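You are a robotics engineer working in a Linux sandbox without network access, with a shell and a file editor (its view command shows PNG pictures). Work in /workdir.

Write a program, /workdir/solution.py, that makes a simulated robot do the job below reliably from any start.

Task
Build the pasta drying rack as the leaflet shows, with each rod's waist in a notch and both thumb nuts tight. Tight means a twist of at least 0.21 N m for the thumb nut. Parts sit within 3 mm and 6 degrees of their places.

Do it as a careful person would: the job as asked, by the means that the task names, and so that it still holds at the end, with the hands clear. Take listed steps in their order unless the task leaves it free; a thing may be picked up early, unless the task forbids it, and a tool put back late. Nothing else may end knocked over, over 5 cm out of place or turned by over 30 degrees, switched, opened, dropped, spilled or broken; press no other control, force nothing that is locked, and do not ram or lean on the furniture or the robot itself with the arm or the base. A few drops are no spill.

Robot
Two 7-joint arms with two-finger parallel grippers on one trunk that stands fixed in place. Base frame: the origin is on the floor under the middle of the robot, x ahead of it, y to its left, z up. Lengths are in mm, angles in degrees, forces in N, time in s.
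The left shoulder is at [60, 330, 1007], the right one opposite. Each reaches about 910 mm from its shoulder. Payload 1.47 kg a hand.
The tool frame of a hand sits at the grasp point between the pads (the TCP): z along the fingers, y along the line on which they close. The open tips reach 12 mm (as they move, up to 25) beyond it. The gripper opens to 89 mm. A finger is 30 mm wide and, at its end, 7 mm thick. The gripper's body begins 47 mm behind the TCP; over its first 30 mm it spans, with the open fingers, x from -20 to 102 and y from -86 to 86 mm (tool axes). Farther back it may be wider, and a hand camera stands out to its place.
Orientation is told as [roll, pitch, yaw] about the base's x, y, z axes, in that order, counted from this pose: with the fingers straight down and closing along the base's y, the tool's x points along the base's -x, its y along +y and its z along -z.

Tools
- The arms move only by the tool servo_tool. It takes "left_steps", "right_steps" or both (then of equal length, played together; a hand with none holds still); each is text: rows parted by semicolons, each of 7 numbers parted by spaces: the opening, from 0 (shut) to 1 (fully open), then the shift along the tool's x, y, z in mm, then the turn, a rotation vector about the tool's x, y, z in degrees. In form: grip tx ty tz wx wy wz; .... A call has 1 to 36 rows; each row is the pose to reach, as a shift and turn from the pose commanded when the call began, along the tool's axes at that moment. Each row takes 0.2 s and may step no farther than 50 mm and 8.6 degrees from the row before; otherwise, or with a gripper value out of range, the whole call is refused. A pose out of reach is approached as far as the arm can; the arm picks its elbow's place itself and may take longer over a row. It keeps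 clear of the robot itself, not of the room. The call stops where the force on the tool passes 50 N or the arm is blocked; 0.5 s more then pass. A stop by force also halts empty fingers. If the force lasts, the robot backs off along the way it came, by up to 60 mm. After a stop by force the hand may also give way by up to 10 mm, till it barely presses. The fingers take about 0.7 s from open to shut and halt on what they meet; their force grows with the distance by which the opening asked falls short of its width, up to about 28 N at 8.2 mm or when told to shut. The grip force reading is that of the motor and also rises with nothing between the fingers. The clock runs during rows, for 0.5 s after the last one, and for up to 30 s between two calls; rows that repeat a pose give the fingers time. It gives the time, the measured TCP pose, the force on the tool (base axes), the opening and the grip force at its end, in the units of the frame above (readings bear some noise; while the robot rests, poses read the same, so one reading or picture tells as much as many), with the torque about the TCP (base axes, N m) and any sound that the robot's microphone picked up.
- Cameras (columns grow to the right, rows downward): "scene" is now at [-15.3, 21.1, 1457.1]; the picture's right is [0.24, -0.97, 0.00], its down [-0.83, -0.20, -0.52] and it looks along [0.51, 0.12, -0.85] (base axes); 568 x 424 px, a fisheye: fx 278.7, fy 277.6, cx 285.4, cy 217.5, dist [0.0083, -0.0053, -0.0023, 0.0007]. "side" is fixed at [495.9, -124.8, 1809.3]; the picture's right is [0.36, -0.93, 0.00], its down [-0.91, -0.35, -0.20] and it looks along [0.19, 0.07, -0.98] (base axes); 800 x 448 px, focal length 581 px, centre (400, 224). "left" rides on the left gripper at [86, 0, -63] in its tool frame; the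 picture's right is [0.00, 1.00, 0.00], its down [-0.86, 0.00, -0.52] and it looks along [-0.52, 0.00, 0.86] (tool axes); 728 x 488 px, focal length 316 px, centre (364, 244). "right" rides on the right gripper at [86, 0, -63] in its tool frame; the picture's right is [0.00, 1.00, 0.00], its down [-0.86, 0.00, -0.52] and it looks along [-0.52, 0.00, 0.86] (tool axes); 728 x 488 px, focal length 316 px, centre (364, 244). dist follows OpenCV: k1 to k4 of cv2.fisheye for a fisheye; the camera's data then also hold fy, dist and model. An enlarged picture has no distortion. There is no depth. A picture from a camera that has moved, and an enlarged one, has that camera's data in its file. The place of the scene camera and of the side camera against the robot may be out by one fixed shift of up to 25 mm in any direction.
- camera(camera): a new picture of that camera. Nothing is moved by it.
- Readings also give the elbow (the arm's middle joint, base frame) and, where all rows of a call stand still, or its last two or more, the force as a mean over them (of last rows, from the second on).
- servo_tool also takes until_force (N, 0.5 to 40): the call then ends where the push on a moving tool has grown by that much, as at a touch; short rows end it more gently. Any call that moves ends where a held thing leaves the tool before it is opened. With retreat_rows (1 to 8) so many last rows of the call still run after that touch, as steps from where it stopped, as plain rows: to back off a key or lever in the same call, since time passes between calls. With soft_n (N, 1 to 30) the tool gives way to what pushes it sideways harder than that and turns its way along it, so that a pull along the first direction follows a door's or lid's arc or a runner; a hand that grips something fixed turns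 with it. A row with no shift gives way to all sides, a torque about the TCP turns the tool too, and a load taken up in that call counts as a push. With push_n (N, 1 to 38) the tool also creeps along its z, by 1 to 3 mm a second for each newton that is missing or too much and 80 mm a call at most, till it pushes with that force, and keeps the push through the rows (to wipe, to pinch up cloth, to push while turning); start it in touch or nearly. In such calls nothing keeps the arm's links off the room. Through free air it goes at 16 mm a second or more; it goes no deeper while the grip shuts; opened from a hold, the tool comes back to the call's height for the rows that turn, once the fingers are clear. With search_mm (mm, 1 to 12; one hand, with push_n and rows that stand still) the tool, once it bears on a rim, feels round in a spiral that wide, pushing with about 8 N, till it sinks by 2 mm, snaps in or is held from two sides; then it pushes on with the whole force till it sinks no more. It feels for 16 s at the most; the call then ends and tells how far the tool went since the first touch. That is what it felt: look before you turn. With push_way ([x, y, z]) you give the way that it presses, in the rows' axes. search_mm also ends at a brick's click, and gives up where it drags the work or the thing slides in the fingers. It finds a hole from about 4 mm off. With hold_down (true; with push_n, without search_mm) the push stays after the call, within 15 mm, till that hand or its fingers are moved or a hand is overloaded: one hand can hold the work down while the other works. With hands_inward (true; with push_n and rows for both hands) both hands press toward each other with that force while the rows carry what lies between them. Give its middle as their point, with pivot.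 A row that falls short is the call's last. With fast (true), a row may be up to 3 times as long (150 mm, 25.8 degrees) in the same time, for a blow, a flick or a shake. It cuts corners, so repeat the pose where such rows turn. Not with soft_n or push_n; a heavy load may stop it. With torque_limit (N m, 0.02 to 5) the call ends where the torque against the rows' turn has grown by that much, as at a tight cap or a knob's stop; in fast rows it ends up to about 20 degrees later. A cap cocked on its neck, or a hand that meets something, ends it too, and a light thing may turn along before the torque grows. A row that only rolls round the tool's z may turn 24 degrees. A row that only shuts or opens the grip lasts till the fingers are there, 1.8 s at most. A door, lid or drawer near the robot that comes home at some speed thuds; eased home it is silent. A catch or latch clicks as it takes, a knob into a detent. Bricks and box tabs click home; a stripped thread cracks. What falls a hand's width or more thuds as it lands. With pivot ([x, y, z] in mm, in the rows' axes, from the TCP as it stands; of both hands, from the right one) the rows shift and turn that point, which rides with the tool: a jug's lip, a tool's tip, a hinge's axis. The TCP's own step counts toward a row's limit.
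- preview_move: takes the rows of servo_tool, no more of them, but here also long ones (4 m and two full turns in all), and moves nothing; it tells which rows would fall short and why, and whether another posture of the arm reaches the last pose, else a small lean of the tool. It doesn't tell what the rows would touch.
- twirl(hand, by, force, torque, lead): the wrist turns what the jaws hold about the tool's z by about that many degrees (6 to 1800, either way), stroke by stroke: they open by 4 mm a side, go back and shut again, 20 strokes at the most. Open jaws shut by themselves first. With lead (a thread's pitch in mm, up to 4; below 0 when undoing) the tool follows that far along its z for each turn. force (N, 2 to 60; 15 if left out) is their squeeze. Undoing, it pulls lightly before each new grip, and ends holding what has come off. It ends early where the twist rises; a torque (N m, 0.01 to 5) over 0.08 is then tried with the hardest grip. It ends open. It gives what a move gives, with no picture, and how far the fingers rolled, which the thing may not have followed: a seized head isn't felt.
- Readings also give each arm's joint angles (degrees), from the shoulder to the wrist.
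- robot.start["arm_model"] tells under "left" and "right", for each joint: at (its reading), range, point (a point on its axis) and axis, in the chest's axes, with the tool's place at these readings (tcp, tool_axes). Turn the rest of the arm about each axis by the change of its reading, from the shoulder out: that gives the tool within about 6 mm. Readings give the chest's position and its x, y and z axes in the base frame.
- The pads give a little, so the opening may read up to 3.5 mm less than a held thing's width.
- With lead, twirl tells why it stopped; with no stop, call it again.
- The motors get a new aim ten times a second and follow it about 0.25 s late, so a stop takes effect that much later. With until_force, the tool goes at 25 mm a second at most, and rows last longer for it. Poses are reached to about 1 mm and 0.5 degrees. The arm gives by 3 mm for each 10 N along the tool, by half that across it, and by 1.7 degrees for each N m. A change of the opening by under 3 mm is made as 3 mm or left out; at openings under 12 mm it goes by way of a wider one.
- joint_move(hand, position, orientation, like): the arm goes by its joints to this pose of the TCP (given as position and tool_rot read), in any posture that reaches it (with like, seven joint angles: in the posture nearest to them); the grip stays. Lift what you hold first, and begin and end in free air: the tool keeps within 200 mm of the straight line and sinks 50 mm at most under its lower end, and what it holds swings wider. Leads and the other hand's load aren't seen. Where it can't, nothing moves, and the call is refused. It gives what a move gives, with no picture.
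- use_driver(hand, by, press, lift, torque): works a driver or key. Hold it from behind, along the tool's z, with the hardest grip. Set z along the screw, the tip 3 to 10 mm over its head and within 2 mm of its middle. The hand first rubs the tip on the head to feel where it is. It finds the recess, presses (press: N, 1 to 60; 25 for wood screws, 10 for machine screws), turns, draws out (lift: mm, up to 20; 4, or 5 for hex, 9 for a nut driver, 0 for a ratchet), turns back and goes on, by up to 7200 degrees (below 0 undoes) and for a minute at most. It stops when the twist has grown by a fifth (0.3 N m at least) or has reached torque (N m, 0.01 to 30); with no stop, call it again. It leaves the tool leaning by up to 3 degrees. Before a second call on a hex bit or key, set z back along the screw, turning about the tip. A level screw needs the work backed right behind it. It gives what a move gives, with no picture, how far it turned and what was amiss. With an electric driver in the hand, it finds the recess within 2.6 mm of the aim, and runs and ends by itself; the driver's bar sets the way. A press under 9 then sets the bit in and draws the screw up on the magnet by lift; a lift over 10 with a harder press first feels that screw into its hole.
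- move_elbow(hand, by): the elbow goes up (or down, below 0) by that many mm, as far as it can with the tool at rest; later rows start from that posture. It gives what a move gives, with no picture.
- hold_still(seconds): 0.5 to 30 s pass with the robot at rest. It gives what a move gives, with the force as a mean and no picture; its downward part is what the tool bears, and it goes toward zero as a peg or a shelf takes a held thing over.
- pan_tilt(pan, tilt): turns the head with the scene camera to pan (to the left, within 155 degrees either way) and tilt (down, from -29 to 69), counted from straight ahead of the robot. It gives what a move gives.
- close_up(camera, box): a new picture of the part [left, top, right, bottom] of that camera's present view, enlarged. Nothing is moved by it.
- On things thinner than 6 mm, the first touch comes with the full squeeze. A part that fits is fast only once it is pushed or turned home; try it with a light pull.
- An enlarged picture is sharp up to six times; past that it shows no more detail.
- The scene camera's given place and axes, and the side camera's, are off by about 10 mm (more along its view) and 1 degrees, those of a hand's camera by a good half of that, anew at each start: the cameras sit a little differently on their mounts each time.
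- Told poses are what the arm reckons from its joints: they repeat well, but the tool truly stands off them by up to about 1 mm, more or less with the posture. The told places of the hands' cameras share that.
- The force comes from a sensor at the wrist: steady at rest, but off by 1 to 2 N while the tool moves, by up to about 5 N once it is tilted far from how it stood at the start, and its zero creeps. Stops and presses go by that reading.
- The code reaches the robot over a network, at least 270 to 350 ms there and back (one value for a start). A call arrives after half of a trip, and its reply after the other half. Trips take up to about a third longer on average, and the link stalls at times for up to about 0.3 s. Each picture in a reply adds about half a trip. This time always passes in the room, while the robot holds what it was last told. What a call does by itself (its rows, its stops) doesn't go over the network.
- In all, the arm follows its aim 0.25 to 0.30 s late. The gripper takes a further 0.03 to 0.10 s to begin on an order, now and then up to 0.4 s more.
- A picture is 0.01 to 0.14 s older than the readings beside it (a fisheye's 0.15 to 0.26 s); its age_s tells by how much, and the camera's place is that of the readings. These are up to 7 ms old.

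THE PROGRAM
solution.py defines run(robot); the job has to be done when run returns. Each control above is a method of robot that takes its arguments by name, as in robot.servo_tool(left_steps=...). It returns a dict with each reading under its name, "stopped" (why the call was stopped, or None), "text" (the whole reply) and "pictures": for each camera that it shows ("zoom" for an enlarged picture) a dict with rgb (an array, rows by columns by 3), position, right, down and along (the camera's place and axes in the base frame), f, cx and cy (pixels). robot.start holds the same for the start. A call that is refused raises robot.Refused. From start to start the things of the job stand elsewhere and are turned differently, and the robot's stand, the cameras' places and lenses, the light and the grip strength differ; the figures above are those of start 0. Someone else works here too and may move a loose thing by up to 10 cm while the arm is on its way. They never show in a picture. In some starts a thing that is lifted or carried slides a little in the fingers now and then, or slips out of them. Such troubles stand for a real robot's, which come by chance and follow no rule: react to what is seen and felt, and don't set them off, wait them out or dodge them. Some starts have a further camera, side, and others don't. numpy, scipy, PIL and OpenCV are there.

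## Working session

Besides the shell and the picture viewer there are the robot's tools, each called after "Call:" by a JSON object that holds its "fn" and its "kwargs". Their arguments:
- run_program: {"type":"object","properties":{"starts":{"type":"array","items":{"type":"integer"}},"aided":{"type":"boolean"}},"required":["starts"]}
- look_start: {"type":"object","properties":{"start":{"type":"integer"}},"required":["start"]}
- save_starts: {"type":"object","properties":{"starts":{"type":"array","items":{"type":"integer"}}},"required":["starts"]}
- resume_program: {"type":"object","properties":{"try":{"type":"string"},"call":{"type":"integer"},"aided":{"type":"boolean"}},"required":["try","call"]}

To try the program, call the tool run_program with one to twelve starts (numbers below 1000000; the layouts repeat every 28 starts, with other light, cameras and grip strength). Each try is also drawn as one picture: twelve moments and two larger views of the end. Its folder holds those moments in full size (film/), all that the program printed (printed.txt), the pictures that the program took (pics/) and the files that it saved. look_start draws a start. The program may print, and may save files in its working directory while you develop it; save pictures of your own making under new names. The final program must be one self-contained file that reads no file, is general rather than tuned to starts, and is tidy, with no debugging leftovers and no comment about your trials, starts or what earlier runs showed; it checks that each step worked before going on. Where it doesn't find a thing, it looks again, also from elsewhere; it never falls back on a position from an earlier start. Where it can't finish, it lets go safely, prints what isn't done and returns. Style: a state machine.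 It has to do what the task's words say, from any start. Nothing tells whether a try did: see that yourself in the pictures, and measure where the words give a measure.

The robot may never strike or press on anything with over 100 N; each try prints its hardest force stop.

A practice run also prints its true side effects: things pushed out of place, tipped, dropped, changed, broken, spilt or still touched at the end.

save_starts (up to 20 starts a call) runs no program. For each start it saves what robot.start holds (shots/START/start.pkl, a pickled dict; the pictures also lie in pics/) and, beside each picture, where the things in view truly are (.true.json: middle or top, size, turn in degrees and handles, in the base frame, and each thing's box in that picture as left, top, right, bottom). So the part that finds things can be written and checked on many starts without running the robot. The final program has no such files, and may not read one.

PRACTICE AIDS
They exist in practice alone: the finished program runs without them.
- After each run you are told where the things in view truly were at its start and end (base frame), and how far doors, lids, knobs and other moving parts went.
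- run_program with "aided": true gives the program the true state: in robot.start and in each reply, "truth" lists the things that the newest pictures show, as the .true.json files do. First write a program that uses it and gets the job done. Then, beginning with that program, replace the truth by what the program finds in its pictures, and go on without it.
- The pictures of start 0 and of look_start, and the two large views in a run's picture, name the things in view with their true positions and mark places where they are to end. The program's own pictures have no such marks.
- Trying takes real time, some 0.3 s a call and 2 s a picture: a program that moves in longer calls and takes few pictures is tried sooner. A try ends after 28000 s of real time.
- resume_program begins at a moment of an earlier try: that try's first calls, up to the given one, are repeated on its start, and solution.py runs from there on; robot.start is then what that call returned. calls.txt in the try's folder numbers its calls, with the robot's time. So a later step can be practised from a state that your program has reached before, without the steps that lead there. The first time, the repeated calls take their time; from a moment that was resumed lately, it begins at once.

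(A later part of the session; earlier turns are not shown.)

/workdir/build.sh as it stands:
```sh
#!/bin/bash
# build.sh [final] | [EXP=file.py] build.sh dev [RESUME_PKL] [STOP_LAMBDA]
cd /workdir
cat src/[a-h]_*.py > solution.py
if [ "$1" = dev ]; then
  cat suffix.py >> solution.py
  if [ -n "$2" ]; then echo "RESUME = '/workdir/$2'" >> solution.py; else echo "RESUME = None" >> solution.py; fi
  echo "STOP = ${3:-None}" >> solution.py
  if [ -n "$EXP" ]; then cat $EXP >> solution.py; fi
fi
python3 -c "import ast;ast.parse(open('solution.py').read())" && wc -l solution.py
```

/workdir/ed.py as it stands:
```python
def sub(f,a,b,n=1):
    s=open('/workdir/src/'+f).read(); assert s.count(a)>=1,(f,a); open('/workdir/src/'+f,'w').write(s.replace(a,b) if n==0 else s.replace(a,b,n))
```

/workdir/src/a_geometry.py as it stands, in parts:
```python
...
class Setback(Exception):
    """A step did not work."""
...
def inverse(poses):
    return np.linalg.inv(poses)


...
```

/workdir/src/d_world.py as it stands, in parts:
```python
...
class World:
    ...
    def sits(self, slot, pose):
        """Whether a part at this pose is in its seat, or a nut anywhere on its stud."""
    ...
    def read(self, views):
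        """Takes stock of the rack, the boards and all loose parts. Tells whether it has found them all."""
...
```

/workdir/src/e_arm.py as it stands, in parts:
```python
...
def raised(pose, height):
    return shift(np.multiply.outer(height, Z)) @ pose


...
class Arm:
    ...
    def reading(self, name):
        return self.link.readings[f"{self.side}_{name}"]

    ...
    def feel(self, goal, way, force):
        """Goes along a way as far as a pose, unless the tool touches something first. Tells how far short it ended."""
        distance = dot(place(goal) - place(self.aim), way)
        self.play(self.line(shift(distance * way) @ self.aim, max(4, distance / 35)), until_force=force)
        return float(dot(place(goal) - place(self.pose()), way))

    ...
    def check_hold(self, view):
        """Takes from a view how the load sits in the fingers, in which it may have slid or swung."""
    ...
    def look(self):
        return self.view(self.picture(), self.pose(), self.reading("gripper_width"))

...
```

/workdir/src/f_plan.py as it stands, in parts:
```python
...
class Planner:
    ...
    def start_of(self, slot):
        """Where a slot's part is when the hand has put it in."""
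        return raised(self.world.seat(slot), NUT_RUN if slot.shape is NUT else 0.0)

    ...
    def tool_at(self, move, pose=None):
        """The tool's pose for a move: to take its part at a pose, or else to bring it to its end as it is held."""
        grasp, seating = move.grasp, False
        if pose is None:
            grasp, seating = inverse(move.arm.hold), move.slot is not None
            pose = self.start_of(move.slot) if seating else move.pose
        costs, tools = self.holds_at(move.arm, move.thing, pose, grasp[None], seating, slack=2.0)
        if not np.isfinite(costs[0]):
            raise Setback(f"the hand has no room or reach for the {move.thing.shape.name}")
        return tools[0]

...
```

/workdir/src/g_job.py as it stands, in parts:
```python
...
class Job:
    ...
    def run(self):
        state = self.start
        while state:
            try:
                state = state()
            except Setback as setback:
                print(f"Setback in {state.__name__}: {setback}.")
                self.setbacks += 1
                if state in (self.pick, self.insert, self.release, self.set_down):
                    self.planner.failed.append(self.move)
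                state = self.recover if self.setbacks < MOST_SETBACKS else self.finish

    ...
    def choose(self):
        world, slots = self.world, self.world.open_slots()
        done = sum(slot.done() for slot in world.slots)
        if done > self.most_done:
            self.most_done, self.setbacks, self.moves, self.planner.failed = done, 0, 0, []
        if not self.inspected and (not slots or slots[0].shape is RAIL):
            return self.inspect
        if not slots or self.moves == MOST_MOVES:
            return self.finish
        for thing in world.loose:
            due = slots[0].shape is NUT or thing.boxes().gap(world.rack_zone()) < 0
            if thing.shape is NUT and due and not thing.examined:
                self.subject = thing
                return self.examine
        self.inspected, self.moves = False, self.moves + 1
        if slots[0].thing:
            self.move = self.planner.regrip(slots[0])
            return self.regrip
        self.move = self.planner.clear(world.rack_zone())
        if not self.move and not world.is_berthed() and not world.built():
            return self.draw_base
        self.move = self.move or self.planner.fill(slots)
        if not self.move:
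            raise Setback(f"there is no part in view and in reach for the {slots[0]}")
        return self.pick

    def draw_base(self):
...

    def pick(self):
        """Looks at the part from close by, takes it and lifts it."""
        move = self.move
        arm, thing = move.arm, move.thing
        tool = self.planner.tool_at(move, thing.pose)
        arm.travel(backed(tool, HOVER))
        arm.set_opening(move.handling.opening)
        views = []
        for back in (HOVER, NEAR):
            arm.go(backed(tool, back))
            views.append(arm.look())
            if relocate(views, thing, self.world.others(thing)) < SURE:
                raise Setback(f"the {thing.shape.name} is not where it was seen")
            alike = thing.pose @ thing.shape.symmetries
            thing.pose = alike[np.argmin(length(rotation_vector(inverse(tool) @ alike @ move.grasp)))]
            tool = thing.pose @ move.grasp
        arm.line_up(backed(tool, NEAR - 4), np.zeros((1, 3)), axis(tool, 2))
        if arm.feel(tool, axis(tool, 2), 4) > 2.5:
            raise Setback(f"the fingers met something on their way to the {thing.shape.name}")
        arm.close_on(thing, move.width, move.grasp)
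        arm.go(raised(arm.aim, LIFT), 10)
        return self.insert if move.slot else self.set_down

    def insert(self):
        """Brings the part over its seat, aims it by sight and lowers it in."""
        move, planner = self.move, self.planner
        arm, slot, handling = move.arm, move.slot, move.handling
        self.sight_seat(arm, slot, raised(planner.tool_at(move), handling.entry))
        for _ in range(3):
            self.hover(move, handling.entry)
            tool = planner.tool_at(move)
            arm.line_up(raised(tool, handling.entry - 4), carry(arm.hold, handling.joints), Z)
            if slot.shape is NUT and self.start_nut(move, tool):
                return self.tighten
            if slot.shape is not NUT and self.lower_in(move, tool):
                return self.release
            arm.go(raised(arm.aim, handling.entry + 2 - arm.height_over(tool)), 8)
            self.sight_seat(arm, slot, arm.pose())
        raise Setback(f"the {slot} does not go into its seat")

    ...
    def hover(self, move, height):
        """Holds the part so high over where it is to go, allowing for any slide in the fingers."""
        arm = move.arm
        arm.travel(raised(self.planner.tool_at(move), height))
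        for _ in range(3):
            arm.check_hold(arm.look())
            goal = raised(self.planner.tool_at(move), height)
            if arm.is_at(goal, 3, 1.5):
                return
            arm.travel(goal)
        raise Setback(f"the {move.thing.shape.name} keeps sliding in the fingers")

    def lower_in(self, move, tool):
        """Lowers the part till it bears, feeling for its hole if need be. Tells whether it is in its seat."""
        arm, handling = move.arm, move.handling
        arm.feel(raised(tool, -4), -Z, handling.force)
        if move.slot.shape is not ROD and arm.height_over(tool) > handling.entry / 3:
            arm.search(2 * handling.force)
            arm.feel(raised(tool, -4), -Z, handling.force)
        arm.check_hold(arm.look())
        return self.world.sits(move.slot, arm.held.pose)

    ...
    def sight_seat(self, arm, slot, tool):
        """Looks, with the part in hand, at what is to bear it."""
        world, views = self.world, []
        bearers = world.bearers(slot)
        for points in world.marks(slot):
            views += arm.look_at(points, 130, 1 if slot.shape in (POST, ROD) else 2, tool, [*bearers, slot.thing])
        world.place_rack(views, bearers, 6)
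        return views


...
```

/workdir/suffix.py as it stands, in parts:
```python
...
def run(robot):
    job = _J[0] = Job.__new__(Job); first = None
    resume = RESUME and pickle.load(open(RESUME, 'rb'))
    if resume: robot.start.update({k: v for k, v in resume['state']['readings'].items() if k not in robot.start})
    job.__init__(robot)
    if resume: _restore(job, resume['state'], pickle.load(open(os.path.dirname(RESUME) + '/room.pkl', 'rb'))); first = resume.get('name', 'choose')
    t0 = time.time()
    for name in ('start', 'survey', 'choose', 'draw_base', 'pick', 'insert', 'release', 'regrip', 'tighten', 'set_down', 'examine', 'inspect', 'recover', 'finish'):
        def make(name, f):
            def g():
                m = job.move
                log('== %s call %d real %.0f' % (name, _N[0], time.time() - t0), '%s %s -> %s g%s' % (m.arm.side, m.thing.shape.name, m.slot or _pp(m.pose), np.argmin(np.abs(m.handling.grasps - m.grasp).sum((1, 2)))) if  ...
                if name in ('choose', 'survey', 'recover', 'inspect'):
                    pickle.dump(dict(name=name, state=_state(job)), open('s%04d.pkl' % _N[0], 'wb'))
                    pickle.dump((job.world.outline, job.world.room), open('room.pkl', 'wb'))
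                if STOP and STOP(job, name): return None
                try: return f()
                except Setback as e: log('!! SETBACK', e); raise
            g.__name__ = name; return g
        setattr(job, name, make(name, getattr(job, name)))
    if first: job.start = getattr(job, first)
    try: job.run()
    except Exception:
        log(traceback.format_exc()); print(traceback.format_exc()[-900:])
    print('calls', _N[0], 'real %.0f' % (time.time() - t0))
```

```bash
cd /workdir; python3 - <<'E'
from ed import sub
sub('f_plan.py','''        grasp, seating = move.grasp, False
        if pose is None:
            grasp, seating = inverse(move.arm.hold), move.slot is not None
            pose = self.start_of(move.slot) if seating else move.pose
''','''        grasp, seating = inverse(move.arm.hold) if move.arm.held else move.grasp, False
        if pose is None:
            seating = move.slot is not None
            pose = self.start_of(move.slot) if seating else move.pose
''')
sub('g_job.py','''            raise Setback(f"there is no part in view and in reach for the {slots[0]}")
        return self.pick
''','''            raise Setback(f"there is no part in view and in reach for the {slots[0]}")
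        return self.sight if self.move.slot else self.pick
''')
sub('g_job.py','''    def pick(self):
''','''    def sight(self):
        """Looks at the seat while the hand is still empty, so that the part can be carried straight there."""
        move = self.move
        self.sight_seat(move.arm, move.slot, raised(self.planner.tool_at(move), move.handling.entry))
        return self.pick

    def pick(self):
''')
sub('g_job.py','''        """Brings the part over its seat, aims it by sight and lowers it in."""
        move, planner = self.move, self.planner
        arm, slot, handling = move.arm, move.slot, move.handling
        self.sight_seat(arm, slot, raised(planner.tool_at(move), handling.entry))
''','''        """Brings the part over its seat and lowers it in. After a miss it looks at the seat again."""
        move, planner = self.move, self.planner
        arm, slot, handling = move.arm, move.slot, move.handling
''')
sub('g_job.py','''                if state in (self.pick, self.insert, self.release, self.set_down):''','''                if state in (self.sight, self.pick, self.insert, self.release, self.set_down):''')
sub('g_job.py','''        arm, handling = move.arm, move.handling
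        arm.feel(raised(tool, -4), -Z, handling.force)
''','''        arm, handling = move.arm, move.handling
        hanging = arm.reading("force")[2]
        arm.feel(raised(tool, -4), -Z, handling.force)
''')
sub('g_job.py','''        arm.check_hold(arm.look())
        return self.world.sits(move.slot, arm.held.pose)
''','''        bears = arm.link.readings["stopped"] or arm.reading("force")[2] > hanging + handling.force / 4
        arm.check_hold(arm.look())
        return bears and self.world.sits(move.slot, arm.held.pose)
''')
sub('g_job.py','''        """Looks, with the part in hand, at what is to bear it."""''','''        """Looks at what is to bear a part, with the hand turned much as it is to put the part in."""''')
s=open('suffix.py').read().replace("'draw_base', 'pick'","'draw_base', 'sight', 'pick'");open('suffix.py','w').write(s)
E
grep -n "tool_at" src/*.py; ./build.sh dev
```

```text
src/f_plan.py:140:    def tool_at(self, move, pose=None):
src/g_job.py:111:        self.sight_seat(move.arm, move.slot, raised(self.planner.tool_at(move), move.handling.entry))
src/g_job.py:118:        tool = self.planner.tool_at(move, thing.pose)
src/g_job.py:143:            tool = planner.tool_at(move)
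src/g_job.py:167:        self.sight_seat(arm, move.slot, self.planner.tool_at(move, self.world.seat(move.slot)))
src/g_job.py:168:        tool = self.planner.tool_at(move, raised(self.world.seat(move.slot), 2))
src/g_job.py:198:        tool = self.planner.tool_at(move)
src/g_job.py:254:        arm.travel(raised(self.planner.tool_at(move), height))
src/g_job.py:257:            goal = raised(self.planner.tool_at(move), height)
2228 solution.py
```

Call:
{"fn": "run_program", "kwargs": {"starts": [40,31,34,35,41,42,43,45,48,49,50,53]}}

```text
start 40: the program ran to its end; ended at 2622 s after 1346 calls; force stops 0; side effects: none; picture: runs/032_start40/film.png
truly, at the start (base frame, mm): pasta rack base middle [747.0, -149.0, 754.0], turned -91.0 degrees; square post middle [702.0, -451.0, 771.0], turned -89.0 degrees; square post middle [702.0, -501.0, 771.0], turned -89.0 degrees; notched beam middle [698.0, -339.0, 770.0], turned 1.0 degrees; clamp rail middle [699.0, -397.0, 766.0], turned 1.0 degrees; drying rod middle [696.0, 292.0, 768.0], turned -93.0 degrees; drying rod middle [694.0, 261.0, 768.0], turned -93.0 degrees; drying rod middle [693.0, 230.0, 768.0], turned -93.0 degrees; drying rod middle [691.0, 199.0, 768.0], turned -93.0 degrees; drying rod middle [689.0, 168.0, 768.0], turned -93.0 degrees; drying rod middle [687.0, 137.0, 768.0], turned -93.0 degrees; drying rod middle [685.0, 106.0, 768.0], turned -93.0 degrees; drying rod middle [683.0, 75.0, 768.0], turned -93.0 degrees; thumb nut middle [712.0, -625.0, 748.0], turned -36.0 degrees; thumb nut middle [797.0, -565.0, 760.0], turned 161.0 degrees; rack rod board middle [690.0, 184.0, 754.0], turned -93.0 degrees
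truly, at the end (base frame, mm): pasta rack base middle [604.0, -146.0, 754.0], turned -92.0 degrees; square post middle [601.0, -264.0, 868.0], turned -3.0 degrees; square post middle [607.0, -28.0, 868.0], turned -4.0 degrees; notched beam middle [604.0, -145.0, 961.0], turned 88.0 degrees; clamp rail middle [604.0, -145.0, 977.0], turned 88.0 degrees; drying rod middle [606.0, -78.0, 966.0], turned -92.0 degrees; drying rod middle [605.0, -105.0, 966.0], turned -92.0 degrees; drying rod middle [607.0, -51.0, 966.0], turned -92.0 degrees; drying rod middle [604.0, -132.0, 966.0], turned -92.0 degrees; drying rod middle [604.0, -159.0, 966.0], turned -92.0 degrees; drying rod middle [603.0, -186.0, 966.0], turned -93.0 degrees; drying rod middle [602.0, -213.0, 966.0], turned -92.0 degrees; drying rod middle [602.0, -240.0, 966.0], turned -92.0 degrees; thumb nut middle [601.0, -264.0, 991.0], turned -137.0 degrees; thumb nut middle [608.0, -28.0, 991.0], turned -89.0 degrees; rack frame board middle [699.0, -443.0, 750.0], turned -89.0 degrees
Setback in insert: the rod slipped out of the fingers.
Setback in pick: the fingers met something on their way to the rod.
Setback in pick: the fingers met something on their way to the rod.
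Setback in pick: the fingers met something on their way to the rod.
Setback in pick: the rod is not where it was seen.
Setback in pick: the rod is not where it was seen.
Setback in pick: the rod is not where it was seen.
Setback in pick: the rod is not where it was seen.
Setback in pick: the fingers met something on their way to the rod.
Setback in insert: the rod 7 does not go into its seat.
Setback in insert: the nut slipped out of the fingers.
Setback in inspect: the rail does not show in its seat.
The rack is built and both thumb nuts are tight.
calls 1346 real 3604

start 31: the program ran to its end; ended at 1286 s after 616 calls; force stops 0; side effects: none; picture: runs/032_start31/film.png
truly, at the start (base frame, mm): pasta rack base middle [754.0, -142.0, 754.0], turned -86.0 degrees; square post middle [701.0, -452.0, 771.0], turned -91.0 degrees; square post middle [700.0, -502.0, 771.0], turned -91.0 degrees; notched beam middle [700.0, -340.0, 770.0], turned -1.0 degrees; clamp rail middle [699.0, -398.0, 766.0], turned -1.0 degrees; drying rod middle [732.0, 277.0, 768.0], turned -98.0 degrees; drying rod middle [727.0, 246.0, 768.0], turned -98.0 degrees; drying rod middle [723.0, 215.0, 768.0], turned -98.0 degrees; drying rod middle [719.0, 185.0, 768.0], turned -98.0 degrees; drying rod middle [715.0, 154.0, 768.0], turned -98.0 degrees; drying rod middle [711.0, 123.0, 768.0], turned -98.0 degrees; drying rod middle [707.0, 92.0, 768.0], turned -98.0 degrees; drying rod middle [703.0, 62.0, 768.0], turned -98.0 degrees; thumb nut middle [747.0, -636.0, 748.0], turned -44.0 degrees; thumb nut middle [682.0, -614.0, 748.0], turned -9.0 degrees
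truly, at the end (base frame, mm): pasta rack base middle [606.0, -148.0, 754.0], turned -89.0 degrees; square post middle [609.0, -266.0, 868.0], turned -1.0 degrees; square post middle [603.0, -30.0, 868.0], turned -1.0 degrees; notched beam middle [606.0, -148.0, 961.0], turned 91.0 degrees; clamp rail middle [606.0, -148.0, 977.0], turned 91.0 degrees; drying rod middle [604.0, -53.0, 966.0], turned -87.0 degrees; drying rod middle [604.0, -80.0, 966.0], turned -89.0 degrees; drying rod middle [605.0, -107.0, 966.0], turned -88.0 degrees; drying rod middle [605.0, -134.0, 966.0], turned -88.0 degrees; drying rod middle [606.0, -161.0, 966.0], turned -88.0 degrees; drying rod middle [607.0, -188.0, 966.0], turned -89.0 degrees; drying rod middle [608.0, -215.0, 966.0], turned -89.0 degrees; drying rod middle [608.0, -242.0, 966.0], turned -87.0 degrees; thumb nut middle [603.0, -30.0, 991.0], turned -72.0 degrees; thumb nut middle [609.0, -266.0, 991.0], turned -31.0 degrees; rack frame board middle [698.0, -444.0, 750.0], turned -91.0 degrees
The rack is built and both thumb nuts are tight.
calls 616 real 1893

start 34: the program ran to its end; ended at 1378 s after 680 calls; force stops 0; side effects: none; picture: runs/032_start34/film.png
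truly, at the start (base frame, mm): pasta rack base middle [735.0, -200.0, 754.0], turned -90.0 degrees; square post middle [707.0, -508.0, 771.0], turned -90.0 degrees; square post middle [707.0, -558.0, 771.0], turned -90.0 degrees; notched beam middle [705.0, -396.0, 770.0], turned 0.0 degrees; clamp rail middle [705.0, -454.0, 766.0], turned 0.0 degrees; drying rod middle [725.0, 221.0, 768.0], turned -102.0 degrees; drying rod middle [719.0, 190.0, 768.0], turned -102.0 degrees; drying rod middle [713.0, 160.0, 768.0], turned -102.0 degrees; drying rod middle [706.0, 129.0, 768.0], turned -102.0 degrees; drying rod middle [700.0, 99.0, 768.0], turned -102.0 degrees; drying rod middle [694.0, 69.0, 768.0], turned -102.0 degrees; drying rod middle [688.0, 38.0, 768.0], turned -102.0 degrees; drying rod middle [682.0, 8.0, 768.0], turned -102.0 degrees; thumb nut middle [828.0, -615.0, 760.0], turned -112.0 degrees; thumb nut middle [607.0, -657.0, 748.0], turned -128.0 degrees
truly, at the end (base frame, mm): pasta rack base middle [601.0, -199.0, 754.0], turned -90.0 degrees; square post middle [600.0, -317.0, 868.0], turned -2.0 degrees; square post middle [602.0, -81.0, 868.0], turned -3.0 degrees; notched beam middle [601.0, -199.0, 961.0], turned 89.0 degrees; clamp rail middle [600.0, -199.0, 977.0], turned 90.0 degrees; drying rod middle [601.0, -104.0, 966.0], turned -91.0 degrees; drying rod middle [601.0, -131.0, 966.0], turned -91.0 degrees; drying rod middle [601.0, -158.0, 966.0], turned -91.0 degrees; drying rod middle [601.0, -185.0, 966.0], turned -91.0 degrees; drying rod middle [601.0, -212.0, 966.0], turned -92.0 degrees; drying rod middle [601.0, -239.0, 966.0], turned -92.0 degrees; drying rod middle [601.0, -266.0, 966.0], turned -92.0 degrees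; drying rod middle [600.0, -293.0, 966.0], turned -91.0 degrees; thumb nut middle [601.0, -81.0, 991.0], turned -87.0 degrees; thumb nut middle [600.0, -317.0, 991.0], turned -134.0 degrees; rack frame board middle [705.0, -500.0, 750.0], turned -90.0 degrees
Setback in pick: the rod slipped out of the fingers.
The rack is built and both thumb nuts are tight.
calls 680 real 1998

start 35: the program ran to its end; ended at 1306 s after 671 calls; force stops 0; side effects: none; picture: runs/032_start35/film.png
truly, at the start (base frame, mm): pasta rack base middle [764.0, -195.0, 754.0], turned -90.0 degrees; square post middle [702.0, -500.0, 771.0], turned -92.0 degrees; square post middle [701.0, -550.0, 771.0], turned -92.0 degrees; notched beam middle [703.0, -388.0, 770.0], turned -2.0 degrees; clamp rail middle [701.0, -446.0, 766.0], turned -2.0 degrees; drying rod middle [689.0, 223.0, 768.0], turned -91.0 degrees; drying rod middle [688.0, 192.0, 768.0], turned -91.0 degrees; drying rod middle [688.0, 161.0, 768.0], turned -91.0 degrees; drying rod middle [687.0, 130.0, 768.0], turned -91.0 degrees; drying rod middle [687.0, 99.0, 768.0], turned -91.0 degrees; drying rod middle [687.0, 68.0, 768.0], turned -91.0 degrees; drying rod middle [686.0, 37.0, 768.0], turned -91.0 degrees; drying rod middle [686.0, 6.0, 768.0], turned -91.0 degrees; thumb nut middle [554.0, -599.0, 760.0], turned 43.0 degrees; thumb nut middle [746.0, -655.0, 748.0], turned 71.0 degrees; rack frame board middle [700.0, -492.0, 750.0], turned -92.0 degrees
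truly, at the end (base frame, mm): pasta rack base middle [604.0, -195.0, 754.0], turned -90.0 degrees; square post middle [604.0, -313.0, 868.0], turned -2.0 degrees; square post middle [603.0, -77.0, 868.0], turned -2.0 degrees; notched beam middle [604.0, -194.0, 961.0], turned 90.0 degrees; clamp rail middle [603.0, -194.0, 977.0], turned 90.0 degrees; drying rod middle [603.0, -100.0, 966.0], turned -89.0 degrees; drying rod middle [603.0, -127.0, 966.0], turned -89.0 degrees; drying rod middle [603.0, -154.0, 966.0], turned -89.0 degrees; drying rod middle [603.0, -180.0, 966.0], turned -88.0 degrees; drying rod middle [604.0, -207.0, 966.0], turned -89.0 degrees; drying rod middle [604.0, -234.0, 966.0], turned -89.0 degrees; drying rod middle [604.0, -261.0, 966.0], turned -89.0 degrees; drying rod middle [605.0, -288.0, 966.0], turned -89.0 degrees; thumb nut middle [604.0, -313.0, 991.0], turned 24.0 degrees; thumb nut middle [603.0, -77.0, 991.0], turned 36.0 degrees; rack frame board middle [700.0, -492.0, 750.0], turned -92.0 degrees
Setback in tighten: the left nut did not run down tight.
The rack is built and both thumb nuts are tight.
calls 671 real 1870

start 41: the program ran to its end; ended at 1160 s after 572 calls; force stops 0; side effects: none; picture: runs/032_start41/film.png
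truly, at the start (base frame, mm): pasta rack base middle [734.0, -193.0, 754.0], turned -93.0 degrees; square post middle [698.0, -505.0, 771.0], turned -92.0 degrees; square post middle [696.0, -555.0, 771.0], turned -92.0 degrees; notched beam middle [701.0, -393.0, 770.0], turned -2.0 degrees; clamp rail middle [698.0, -451.0, 766.0], turned -2.0 degrees; drying rod middle [701.0, 226.0, 768.0], turned -97.0 degrees; drying rod middle [698.0, 195.0, 768.0], turned -97.0 degrees; drying rod middle [694.0, 164.0, 768.0], turned -97.0 degrees; drying rod middle [690.0, 133.0, 768.0], turned -97.0 degrees; drying rod middle [686.0, 103.0, 768.0], turned -97.0 degrees; drying rod middle [682.0, 72.0, 768.0], turned -97.0 degrees; drying rod middle [678.0, 41.0, 768.0], turned -97.0 degrees; drying rod middle [674.0, 10.0, 768.0], turned -97.0 degrees; thumb nut middle [696.0, -681.0, 748.0], turned 165.0 degrees; thumb nut middle [692.0, -600.0, 760.0], turned -23.0 degrees
truly, at the end (base frame, mm): pasta rack base middle [605.0, -191.0, 754.0], turned -90.0 degrees; square post middle [605.0, -309.0, 868.0], turned 0.0 degrees; square post middle [606.0, -73.0, 868.0], turned 0.0 degrees; notched beam middle [606.0, -190.0, 961.0], turned 90.0 degrees; clamp rail middle [698.0, -451.0, 766.0], turned -2.0 degrees; drying rod middle [701.0, 226.0, 768.0], turned -97.0 degrees; drying rod middle [698.0, 195.0, 768.0], turned -97.0 degrees; drying rod middle [694.0, 164.0, 768.0], turned -97.0 degrees; drying rod middle [690.0, 133.0, 768.0], turned -97.0 degrees; drying rod middle [686.0, 103.0, 768.0], turned -97.0 degrees; drying rod middle [682.0, 72.0, 768.0], turned -98.0 degrees; drying rod middle [678.0, 41.0, 768.0], turned -97.0 degrees; drying rod middle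 [666.0, 63.0, 774.0], turned -98.0 degrees; thumb nut middle [696.0, -681.0, 748.0], turned 165.0 degrees; thumb nut middle [692.0, -600.0, 760.0], turned -23.0 degrees; rack frame board middle [696.0, -497.0, 750.0], turned -92.0 degrees
Setback in insert: the rod slipped out of the fingers.
Setback in choose: there is no part in view and in reach for the left post.
Setback in choose: there is no part in view and in reach for the left post.
Setback in choose: there is no part in view and in reach for the left post.
Setback in choose: there is no part in view and in reach for the left post.
Setback in choose: there is no part in view and in reach for the left post.
Setback in choose: there is no part in view and in reach for the left post.
Setback in choose: there is no part in view and in reach for the left post.
Not done: left post, right post, beam, rod 1, rod 2, rod 3, rod 4, rod 5, rod 6, rod 7, rod 8, rail, right nut, left nut.
calls 572 real 1787

start 42: the program ran to its end; ended at 1290 s after 633 calls; force stops 0; side effects: none; picture: runs/032_start42/film.png
truly, at the start (base frame, mm): pasta rack base middle [746.0, -201.0, 754.0], turned -86.0 degrees; square post middle [686.0, -509.0, 771.0], turned -90.0 degrees; square post middle [686.0, -559.0, 771.0], turned -90.0 degrees; notched beam middle [684.0, -397.0, 770.0], turned 0.0 degrees; clamp rail middle [683.0, -455.0, 766.0], turned 0.0 degrees; drying rod middle [710.0, 248.0, 768.0], turned -90.0 degrees; drying rod middle [710.0, 217.0, 768.0], turned -90.0 degrees; drying rod middle [710.0, 186.0, 768.0], turned -90.0 degrees; drying rod middle [710.0, 155.0, 768.0], turned -90.0 degrees; drying rod middle [710.0, 124.0, 768.0], turned -90.0 degrees; drying rod middle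 [710.0, 93.0, 768.0], turned -90.0 degrees; drying rod middle [709.0, 62.0, 768.0], turned -90.0 degrees; drying rod middle [709.0, 31.0, 768.0], turned -90.0 degrees; thumb nut middle [554.0, -624.0, 760.0], turned 16.0 degrees; thumb nut middle [633.0, -677.0, 748.0], turned -131.0 degrees; rack frame board middle [683.0, -501.0, 750.0], turned -90.0 degrees
truly, at the end (base frame, mm): pasta rack base middle [603.0, -205.0, 754.0], turned -89.0 degrees; square post middle [605.0, -323.0, 868.0], turned -1.0 degrees; square post middle [601.0, -88.0, 868.0], turned -1.0 degrees; notched beam middle [603.0, -205.0, 961.0], turned 91.0 degrees; clamp rail middle [603.0, -205.0, 977.0], turned 91.0 degrees; drying rod middle [601.0, -111.0, 966.0], turned -88.0 degrees; drying rod middle [601.0, -138.0, 966.0], turned -88.0 degrees; drying rod middle [602.0, -165.0, 966.0], turned -88.0 degrees; drying rod middle [602.0, -192.0, 966.0], turned -90.0 degrees; drying rod middle [602.0, -219.0, 966.0], turned -90.0 degrees; drying rod middle [603.0, -246.0, 966.0], turned -89.0 degrees; drying rod middle [604.0, -272.0, 966.0], turned -90.0 degrees; drying rod middle [605.0, -300.0, 966.0], turned -88.0 degrees; thumb nut middle [601.0, -88.0, 991.0], turned 8.0 degrees; thumb nut middle [605.0, -323.0, 991.0], turned -151.0 degrees; rack frame board middle [683.0, -501.0, 750.0], turned -90.0 degrees
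Setback in pick: the rod slipped out of the fingers.
The rack is built and both thumb nuts are tight.
calls 633 real 1872

start 43: the program ran to its end; ended at 1488 s after 729 calls; force stops 0; side effects: none; picture: runs/032_start43/film.png
truly, at the start (base frame, mm): pasta rack base middle [749.0, -138.0, 754.0], turned -92.0 degrees; square post middle [719.0, -451.0, 771.0], turned -89.0 degrees; square post middle [719.0, -501.0, 771.0], turned -89.0 degrees; notched beam middle [714.0, -339.0, 770.0], turned 1.0 degrees; clamp rail middle [715.0, -397.0, 766.0], turned 1.0 degrees; drying rod middle [687.0, 279.0, 768.0], turned -91.0 degrees; drying rod middle [687.0, 248.0, 768.0], turned -91.0 degrees; drying rod middle [686.0, 217.0, 768.0], turned -91.0 degrees; drying rod middle [686.0, 186.0, 768.0], turned -91.0 degrees; drying rod middle [685.0, 155.0, 768.0], turned -91.0 degrees; drying rod middle [685.0, 124.0, 768.0], turned -91.0 degrees; drying rod middle [684.0, 93.0, 768.0], turned -91.0 degrees; drying rod middle [684.0, 62.0, 768.0], turned -91.0 degrees; thumb nut middle [722.0, -616.0, 748.0], turned -45.0 degrees; thumb nut middle [775.0, -612.0, 748.0], turned 155.0 degrees; rack rod board middle [686.0, 171.0, 754.0], turned -91.0 degrees
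truly, at the end (base frame, mm): pasta rack base middle [604.0, -111.0, 754.0], turned -92.0 degrees; square post middle [599.0, -229.0, 868.0], turned -4.0 degrees; square post middle [608.0, 6.0, 868.0], turned -4.0 degrees; notched beam middle [604.0, -111.0, 961.0], turned 88.0 degrees; clamp rail middle [603.0, -111.0, 977.0], turned 88.0 degrees; drying rod middle [607.0, -17.0, 966.0], turned -93.0 degrees; drying rod middle [606.0, -44.0, 966.0], turned -93.0 degrees; drying rod middle [605.0, -71.0, 966.0], turned -93.0 degrees; drying rod middle [605.0, -98.0, 966.0], turned -93.0 degrees; drying rod middle [604.0, -125.0, 966.0], turned -93.0 degrees; drying rod middle [603.0, -152.0, 966.0], turned -94.0 degrees; drying rod middle [600.0, -206.0, 966.0], turned -94.0 degrees; drying rod middle [601.0, -179.0, 966.0], turned -93.0 degrees; thumb nut middle [599.0, -229.0, 991.0], turned -143.0 degrees; thumb nut middle [608.0, 6.0, 991.0], turned 145.0 degrees; rack frame board middle [716.0, -443.0, 750.0], turned -89.0 degrees
Setback in draw_base: the base is not where it was seen.
Setback in insert: the rod slipped out of the fingers.
The rack is built and both thumb nuts are tight.
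calls 729 real 2090

start 45: the program ran to its end; ended at 1348 s after 659 calls; force stops 0; side effects: none; picture: runs/032_start45/film.png
truly, at the start (base frame, mm): pasta rack base middle [761.0, -151.0, 754.0], turned -87.0 degrees; square post middle [728.0, -453.0, 771.0], turned -90.0 degrees; square post middle [728.0, -503.0, 771.0], turned -90.0 degrees; notched beam middle [726.0, -341.0, 770.0], turned 0.0 degrees; clamp rail middle [726.0, -399.0, 766.0], turned 0.0 degrees; drying rod middle [693.0, 292.0, 768.0], turned -82.0 degrees; drying rod middle [698.0, 261.0, 768.0], turned -82.0 degrees; drying rod middle [702.0, 230.0, 768.0], turned -82.0 degrees; drying rod middle [706.0, 200.0, 768.0], turned -82.0 degrees; drying rod middle [710.0, 169.0, 768.0], turned -82.0 degrees; drying rod middle [714.0, 138.0, 768.0], turned -82.0 degrees; drying rod middle [718.0, 108.0, 768.0], turned -82.0 degrees; drying rod middle [722.0, 77.0, 768.0], turned -82.0 degrees; thumb nut middle [598.0, -632.0, 748.0], turned 145.0 degrees; thumb nut middle [761.0, -634.0, 748.0], turned 1.0 degrees; rack rod board middle [708.0, 184.0, 754.0], turned -82.0 degrees
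truly, at the end (base frame, mm): pasta rack base middle [609.0, -151.0, 754.0], turned -91.0 degrees; square post middle [608.0, -269.0, 868.0], turned -3.0 degrees; square post middle [610.0, -34.0, 868.0], turned -2.0 degrees; notched beam middle [609.0, -151.0, 961.0], turned 89.0 degrees; clamp rail middle [609.0, -151.0, 977.0], turned 90.0 degrees; drying rod middle [610.0, -57.0, 966.0], turned -92.0 degrees; drying rod middle [609.0, -84.0, 966.0], turned -90.0 degrees; drying rod middle [609.0, -111.0, 966.0], turned -90.0 degrees; drying rod middle [609.0, -138.0, 966.0], turned -90.0 degrees; drying rod middle [608.0, -165.0, 966.0], turned -90.0 degrees; drying rod middle [608.0, -192.0, 966.0], turned -90.0 degrees; drying rod middle [608.0, -219.0, 966.0], turned -89.0 degrees; drying rod middle [608.0, -246.0, 966.0], turned -89.0 degrees; thumb nut middle [608.0, -269.0, 991.0], turned 125.0 degrees; thumb nut middle [610.0, -34.0, 991.0], turned 13.0 degrees; rack frame board middle [726.0, -445.0, 750.0], turned -90.0 degrees
Setback in tighten: the left nut did not run down tight.
The rack is built and both thumb nuts are tight.
calls 659 real 1981

start 48: the program ran to its end; ended at 1363 s after 671 calls; force stops 0; side effects: none; picture: runs/032_start48/film.png
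truly, at the start (base frame, mm): pasta rack base middle [752.0, -152.0, 754.0], turned -90.0 degrees; square post middle [705.0, -456.0, 771.0], turned -91.0 degrees; square post middle [704.0, -506.0, 771.0], turned -91.0 degrees; notched beam middle [704.0, -344.0, 770.0], turned -1.0 degrees; clamp rail middle [703.0, -402.0, 766.0], turned -1.0 degrees; drying rod middle [704.0, 257.0, 768.0], turned -92.0 degrees; drying rod middle [703.0, 226.0, 768.0], turned -92.0 degrees; drying rod middle [702.0, 195.0, 768.0], turned -92.0 degrees; drying rod middle [701.0, 164.0, 768.0], turned -92.0 degrees; drying rod middle [700.0, 133.0, 768.0], turned -92.0 degrees; drying rod middle [700.0, 102.0, 768.0], turned -92.0 degrees; drying rod middle [699.0, 71.0, 768.0], turned -92.0 degrees; drying rod middle [698.0, 40.0, 768.0], turned -92.0 degrees; thumb nut middle [550.0, -473.0, 760.0], turned -177.0 degrees; thumb nut middle [725.0, -598.0, 748.0], turned -157.0 degrees; rack frame board middle [703.0, -448.0, 750.0], turned -91.0 degrees
truly, at the end (base frame, mm): pasta rack base middle [609.0, -151.0, 754.0], turned -90.0 degrees; square post middle [609.0, -268.0, 868.0], turned -2.0 degrees; square post middle [609.0, -33.0, 868.0], turned -2.0 degrees; notched beam middle [609.0, -150.0, 961.0], turned 90.0 degrees; clamp rail middle [610.0, -150.0, 977.0], turned 90.0 degrees; drying rod middle [609.0, -56.0, 966.0], turned -88.0 degrees; drying rod middle [609.0, -83.0, 966.0], turned -90.0 degrees; drying rod middle [609.0, -110.0, 966.0], turned -89.0 degrees; drying rod middle [610.0, -137.0, 966.0], turned -89.0 degrees; drying rod middle [610.0, -164.0, 966.0], turned -89.0 degrees; drying rod middle [610.0, -190.0, 966.0], turned -90.0 degrees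; drying rod middle [610.0, -217.0, 966.0], turned -89.0 degrees; drying rod middle [610.0, -244.0, 966.0], turned -89.0 degrees; thumb nut middle [609.0, -268.0, 991.0], turned 167.0 degrees; thumb nut middle [609.0, -33.0, 991.0], turned -172.0 degrees; rack frame board middle [703.0, -448.0, 750.0], turned -91.0 degrees
Setback in inspect: the rail does not show in its seat.
The rack is built and both thumb nuts are tight.
calls 671 real 1986

start 49: the program ran to its end; ended at 1256 s after 629 calls; force stops 0; side effects: none; picture: runs/032_start49/film.png
truly, at the start (base frame, mm): pasta rack base middle [766.0, -91.0, 754.0], turned -94.0 degrees; square post middle [707.0, -408.0, 771.0], turned -90.0 degrees; square post middle [707.0, -458.0, 771.0], turned -90.0 degrees; notched beam middle [705.0, -296.0, 770.0], turned 0.0 degrees; clamp rail middle [705.0, -354.0, 766.0], turned 0.0 degrees; drying rod middle [727.0, 334.0, 768.0], turned -91.0 degrees; drying rod middle [726.0, 303.0, 768.0], turned -91.0 degrees; drying rod middle [726.0, 272.0, 768.0], turned -91.0 degrees; drying rod middle [725.0, 241.0, 768.0], turned -91.0 degrees; drying rod middle [724.0, 210.0, 768.0], turned -91.0 degrees; drying rod middle [723.0, 179.0, 768.0], turned -91.0 degrees; drying rod middle [722.0, 148.0, 768.0], turned -91.0 degrees; drying rod middle [722.0, 117.0, 768.0], turned -91.0 degrees; thumb nut middle [596.0, -573.0, 748.0], turned 119.0 degrees; thumb nut middle [672.0, -556.0, 748.0], turned 118.0 degrees
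truly, at the end (base frame, mm): pasta rack base middle [601.0, -91.0, 754.0], turned -91.0 degrees; square post middle [599.0, -209.0, 868.0], turned -3.0 degrees; square post middle [604.0, 27.0, 868.0], turned -3.0 degrees; notched beam middle [601.0, -92.0, 961.0], turned 89.0 degrees; clamp rail middle [602.0, -92.0, 977.0], turned 89.0 degrees; drying rod middle [602.0, 3.0, 966.0], turned -92.0 degrees; drying rod middle [602.0, -24.0, 966.0], turned -92.0 degrees; drying rod middle [602.0, -51.0, 966.0], turned -91.0 degrees; drying rod middle [601.0, -78.0, 966.0], turned -91.0 degrees; drying rod middle [601.0, -105.0, 966.0], turned -92.0 degrees; drying rod middle [601.0, -132.0, 966.0], turned -91.0 degrees; drying rod middle [600.0, -159.0, 966.0], turned -92.0 degrees; drying rod middle [599.0, -186.0, 966.0], turned -92.0 degrees; thumb nut middle [599.0, -209.0, 991.0], turned 89.0 degrees; thumb nut middle [604.0, 27.0, 991.0], turned -162.0 degrees; rack frame board middle [705.0, -400.0, 750.0], turned -90.0 degrees
Setback in sight: the left arm finds no place to look from.
The rack is built and both thumb nuts are tight.
calls 629 real 1839

start 50: the program ran to its end; ended at 1285 s after 625 calls; force stops 0; side effects: none; picture: runs/032_start50/film.png
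truly, at the start (base frame, mm): pasta rack base middle [755.0, -101.0, 754.0], turned -90.0 degrees; square post middle [713.0, -405.0, 771.0], turned -90.0 degrees; square post middle [713.0, -455.0, 771.0], turned -90.0 degrees; notched beam middle [710.0, -293.0, 770.0], turned 0.0 degrees; clamp rail middle [711.0, -351.0, 766.0], turned 0.0 degrees; drying rod middle [705.0, 332.0, 768.0], turned -86.0 degrees; drying rod middle [707.0, 301.0, 768.0], turned -86.0 degrees; drying rod middle [709.0, 270.0, 768.0], turned -86.0 degrees; drying rod middle [711.0, 239.0, 768.0], turned -86.0 degrees; drying rod middle [713.0, 208.0, 768.0], turned -86.0 degrees; drying rod middle [715.0, 177.0, 768.0], turned -86.0 degrees; drying rod middle [717.0, 146.0, 768.0], turned -86.0 degrees; drying rod middle [719.0, 115.0, 768.0], turned -86.0 degrees; thumb nut middle [605.0, -498.0, 760.0], turned -24.0 degrees; thumb nut middle [725.0, -564.0, 748.0], turned -78.0 degrees
truly, at the end (base frame, mm): pasta rack base middle [611.0, -101.0, 754.0], turned -90.0 degrees; square post middle [610.0, -219.0, 868.0], turned -2.0 degrees; square post middle [611.0, 17.0, 868.0], turned -3.0 degrees; notched beam middle [610.0, -100.0, 961.0], turned 89.0 degrees; clamp rail middle [610.0, -100.0, 977.0], turned 90.0 degrees; drying rod middle [610.0, -5.0, 966.0], turned -89.0 degrees; drying rod middle [610.0, -32.0, 966.0], turned -89.0 degrees; drying rod middle [610.0, -59.0, 966.0], turned -91.0 degrees; drying rod middle [609.0, -86.0, 966.0], turned -89.0 degrees; drying rod middle [609.0, -113.0, 966.0], turned -91.0 degrees; drying rod middle [610.0, -140.0, 966.0], turned -92.0 degrees; drying rod middle [610.0, -167.0, 966.0], turned -92.0 degrees; drying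 rod middle [609.0, -194.0, 966.0], turned -89.0 degrees; thumb nut middle [611.0, 17.0, 991.0], turned -76.0 degrees; thumb nut middle [610.0, -219.0, 991.0], turned -99.0 degrees
The rack is built and both thumb nuts are tight.
calls 625 real 1859

start 53: the program ran to its end; ended at 1212 s after 602 calls; force stops 0; side effects: none; picture: runs/032_start53/film.png
truly, at the start (base frame, mm): pasta rack base middle [732.0, -149.0, 754.0], turned -87.0 degrees; square post middle [705.0, -451.0, 771.0], turned -91.0 degrees; square post middle [705.0, -501.0, 771.0], turned -91.0 degrees; notched beam middle [704.0, -339.0, 770.0], turned -1.0 degrees; clamp rail middle [703.0, -397.0, 766.0], turned -1.0 degrees; drying rod middle [711.0, 292.0, 768.0], turned -96.0 degrees; drying rod middle [708.0, 261.0, 768.0], turned -96.0 degrees; drying rod middle [705.0, 231.0, 768.0], turned -96.0 degrees; drying rod middle [702.0, 200.0, 768.0], turned -96.0 degrees; drying rod middle [699.0, 169.0, 768.0], turned -96.0 degrees; drying rod middle [696.0, 138.0, 768.0], turned -96.0 degrees; drying rod middle [693.0, 107.0, 768.0], turned -96.0 degrees; drying rod middle [689.0, 76.0, 768.0], turned -96.0 degrees; thumb nut middle [561.0, -590.0, 748.0], turned 157.0 degrees; thumb nut middle [548.0, -527.0, 760.0], turned 83.0 degrees
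truly, at the end (base frame, mm): pasta rack base middle [604.0, -151.0, 754.0], turned -90.0 degrees; square post middle [604.0, -269.0, 868.0], turned -2.0 degrees; square post middle [603.0, -33.0, 868.0], turned -2.0 degrees; notched beam middle [604.0, -151.0, 961.0], turned 90.0 degrees; clamp rail middle [604.0, -151.0, 977.0], turned 90.0 degrees; drying rod middle [603.0, -57.0, 966.0], turned -89.0 degrees; drying rod middle [603.0, -84.0, 966.0], turned -90.0 degrees; drying rod middle [603.0, -111.0, 966.0], turned -90.0 degrees; drying rod middle [604.0, -138.0, 966.0], turned -90.0 degrees; drying rod middle [604.0, -165.0, 966.0], turned -90.0 degrees; drying rod middle [603.0, -191.0, 966.0], turned -89.0 degrees; drying rod middle [604.0, -219.0, 966.0], turned -89.0 degrees; drying rod middle [604.0, -246.0, 966.0], turned -90.0 degrees; thumb nut middle [604.0, -269.0, 991.0], turned 138.0 degrees; thumb nut middle [603.0, -33.0, 991.0], turned 51.0 degrees; rack frame board middle [703.0, -443.0, 750.0], turned -91.0 degrees
The rack is built and both thumb nuts are tight.
calls 602 real 1796
```

```bash
cd /workdir; n=$(grep -n "SETBACK" runs/032_start41/log.txt | head -1 | cut -d: -f1); sed -n "$((n-2)),$((n+50))p" runs/032_start41/log.txt | sed -E "s/ j \[[^]]*\]//; s/ +/ /g; s/, /,/g" | grep -v "servo\|move_\|joint" | cut -c1-140
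```

```text
== insert call 185 real 470 
!! SETBACK the rod slipped out of the fingers
== recover call 187 real 474 
== survey call 189 real 477 
 #194 picture right
 #198 picture right
 #202 picture right
 #208 picture left
 #212 picture left
 sits beam False [-4. 2. -3.8] 0.4
 holds beam False like 0.38
 sits right post True [-0.4 -2.2 0.2] 2.5
 holds right post True like 0.62
 sits left post False [-0.4 -2.9 4.8] 0.4
 holds left post False like 0.38
 base [ 610.3 -188.1 754.7] x[ 0.005 1. -0. ] z[-0. 0. 1.] like 0.69
 frame board [ 700.6 -495.6 746. ] x[ 0.999 -0.046 0. ] z[0. 0. 1.] like 0.86
 rod board [687.5 118.7 746. ] x[ 0.992 -0.128 -0. ] z[0. 0. 1.] like 0.66
 beam [ 701.5 -452.5 766.4] x[ 0.999 -0.045 0.015] z[ 0.006 -0.186 -0.983] like 0.53
 post [ 766.1 -890.2 788.1] x[-1. 0.015 -0. ] z[-0. 0. 1.] like 0.64
 rod [681.4 72.3 767.8] x[ 0.991 -0.134 0. ] z[-0. 0. 1.] like 0.76
 rod [685.6 103.9 769.8] x[ 0.992 -0.128 -0. ] z[ 0. -0. 1.] like 0.73
 rod [701. 226.7 771. ] x[ 0.992 -0.128 -0. ] z[ 0. -0. 1.] like 0.73
 rod [689.4 134.4 769.5] x[ 0.992 -0.127 -0. ] z[ 0. -0. 1.] like 0.72
 rod [697.1 195.9 769.6] x[ 0.992 -0.126 -0. ] z[ 0. -0. 1.] like 0.72
 rod [693.1 165.3 770.4] x[ 0.992 -0.129 -0. ] z[ 0. -0. 1.] like 0.71
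 rod [679.2 43.5 771.4] x[ 0.994 -0.108 0. ] z[-0. 0. 1.] like 0.65
 rod [679.3 62.4 756.9] x[ 0.991 -0.133 0. ] z[-0. 0. 1.] like 0.54
 nut [ 700.5 -680.4 748.4] x[ 1. -0. 0.] z[-0. -0. 1.] like 0.96
 nut [ 695.8 -598.8 761.5] x[1. 0. 0.] z[-0. 0. 1.] like 0.94
 #216 picture left
 #220 picture left
 #224 picture left
 #231 picture right
 #235 picture right
```

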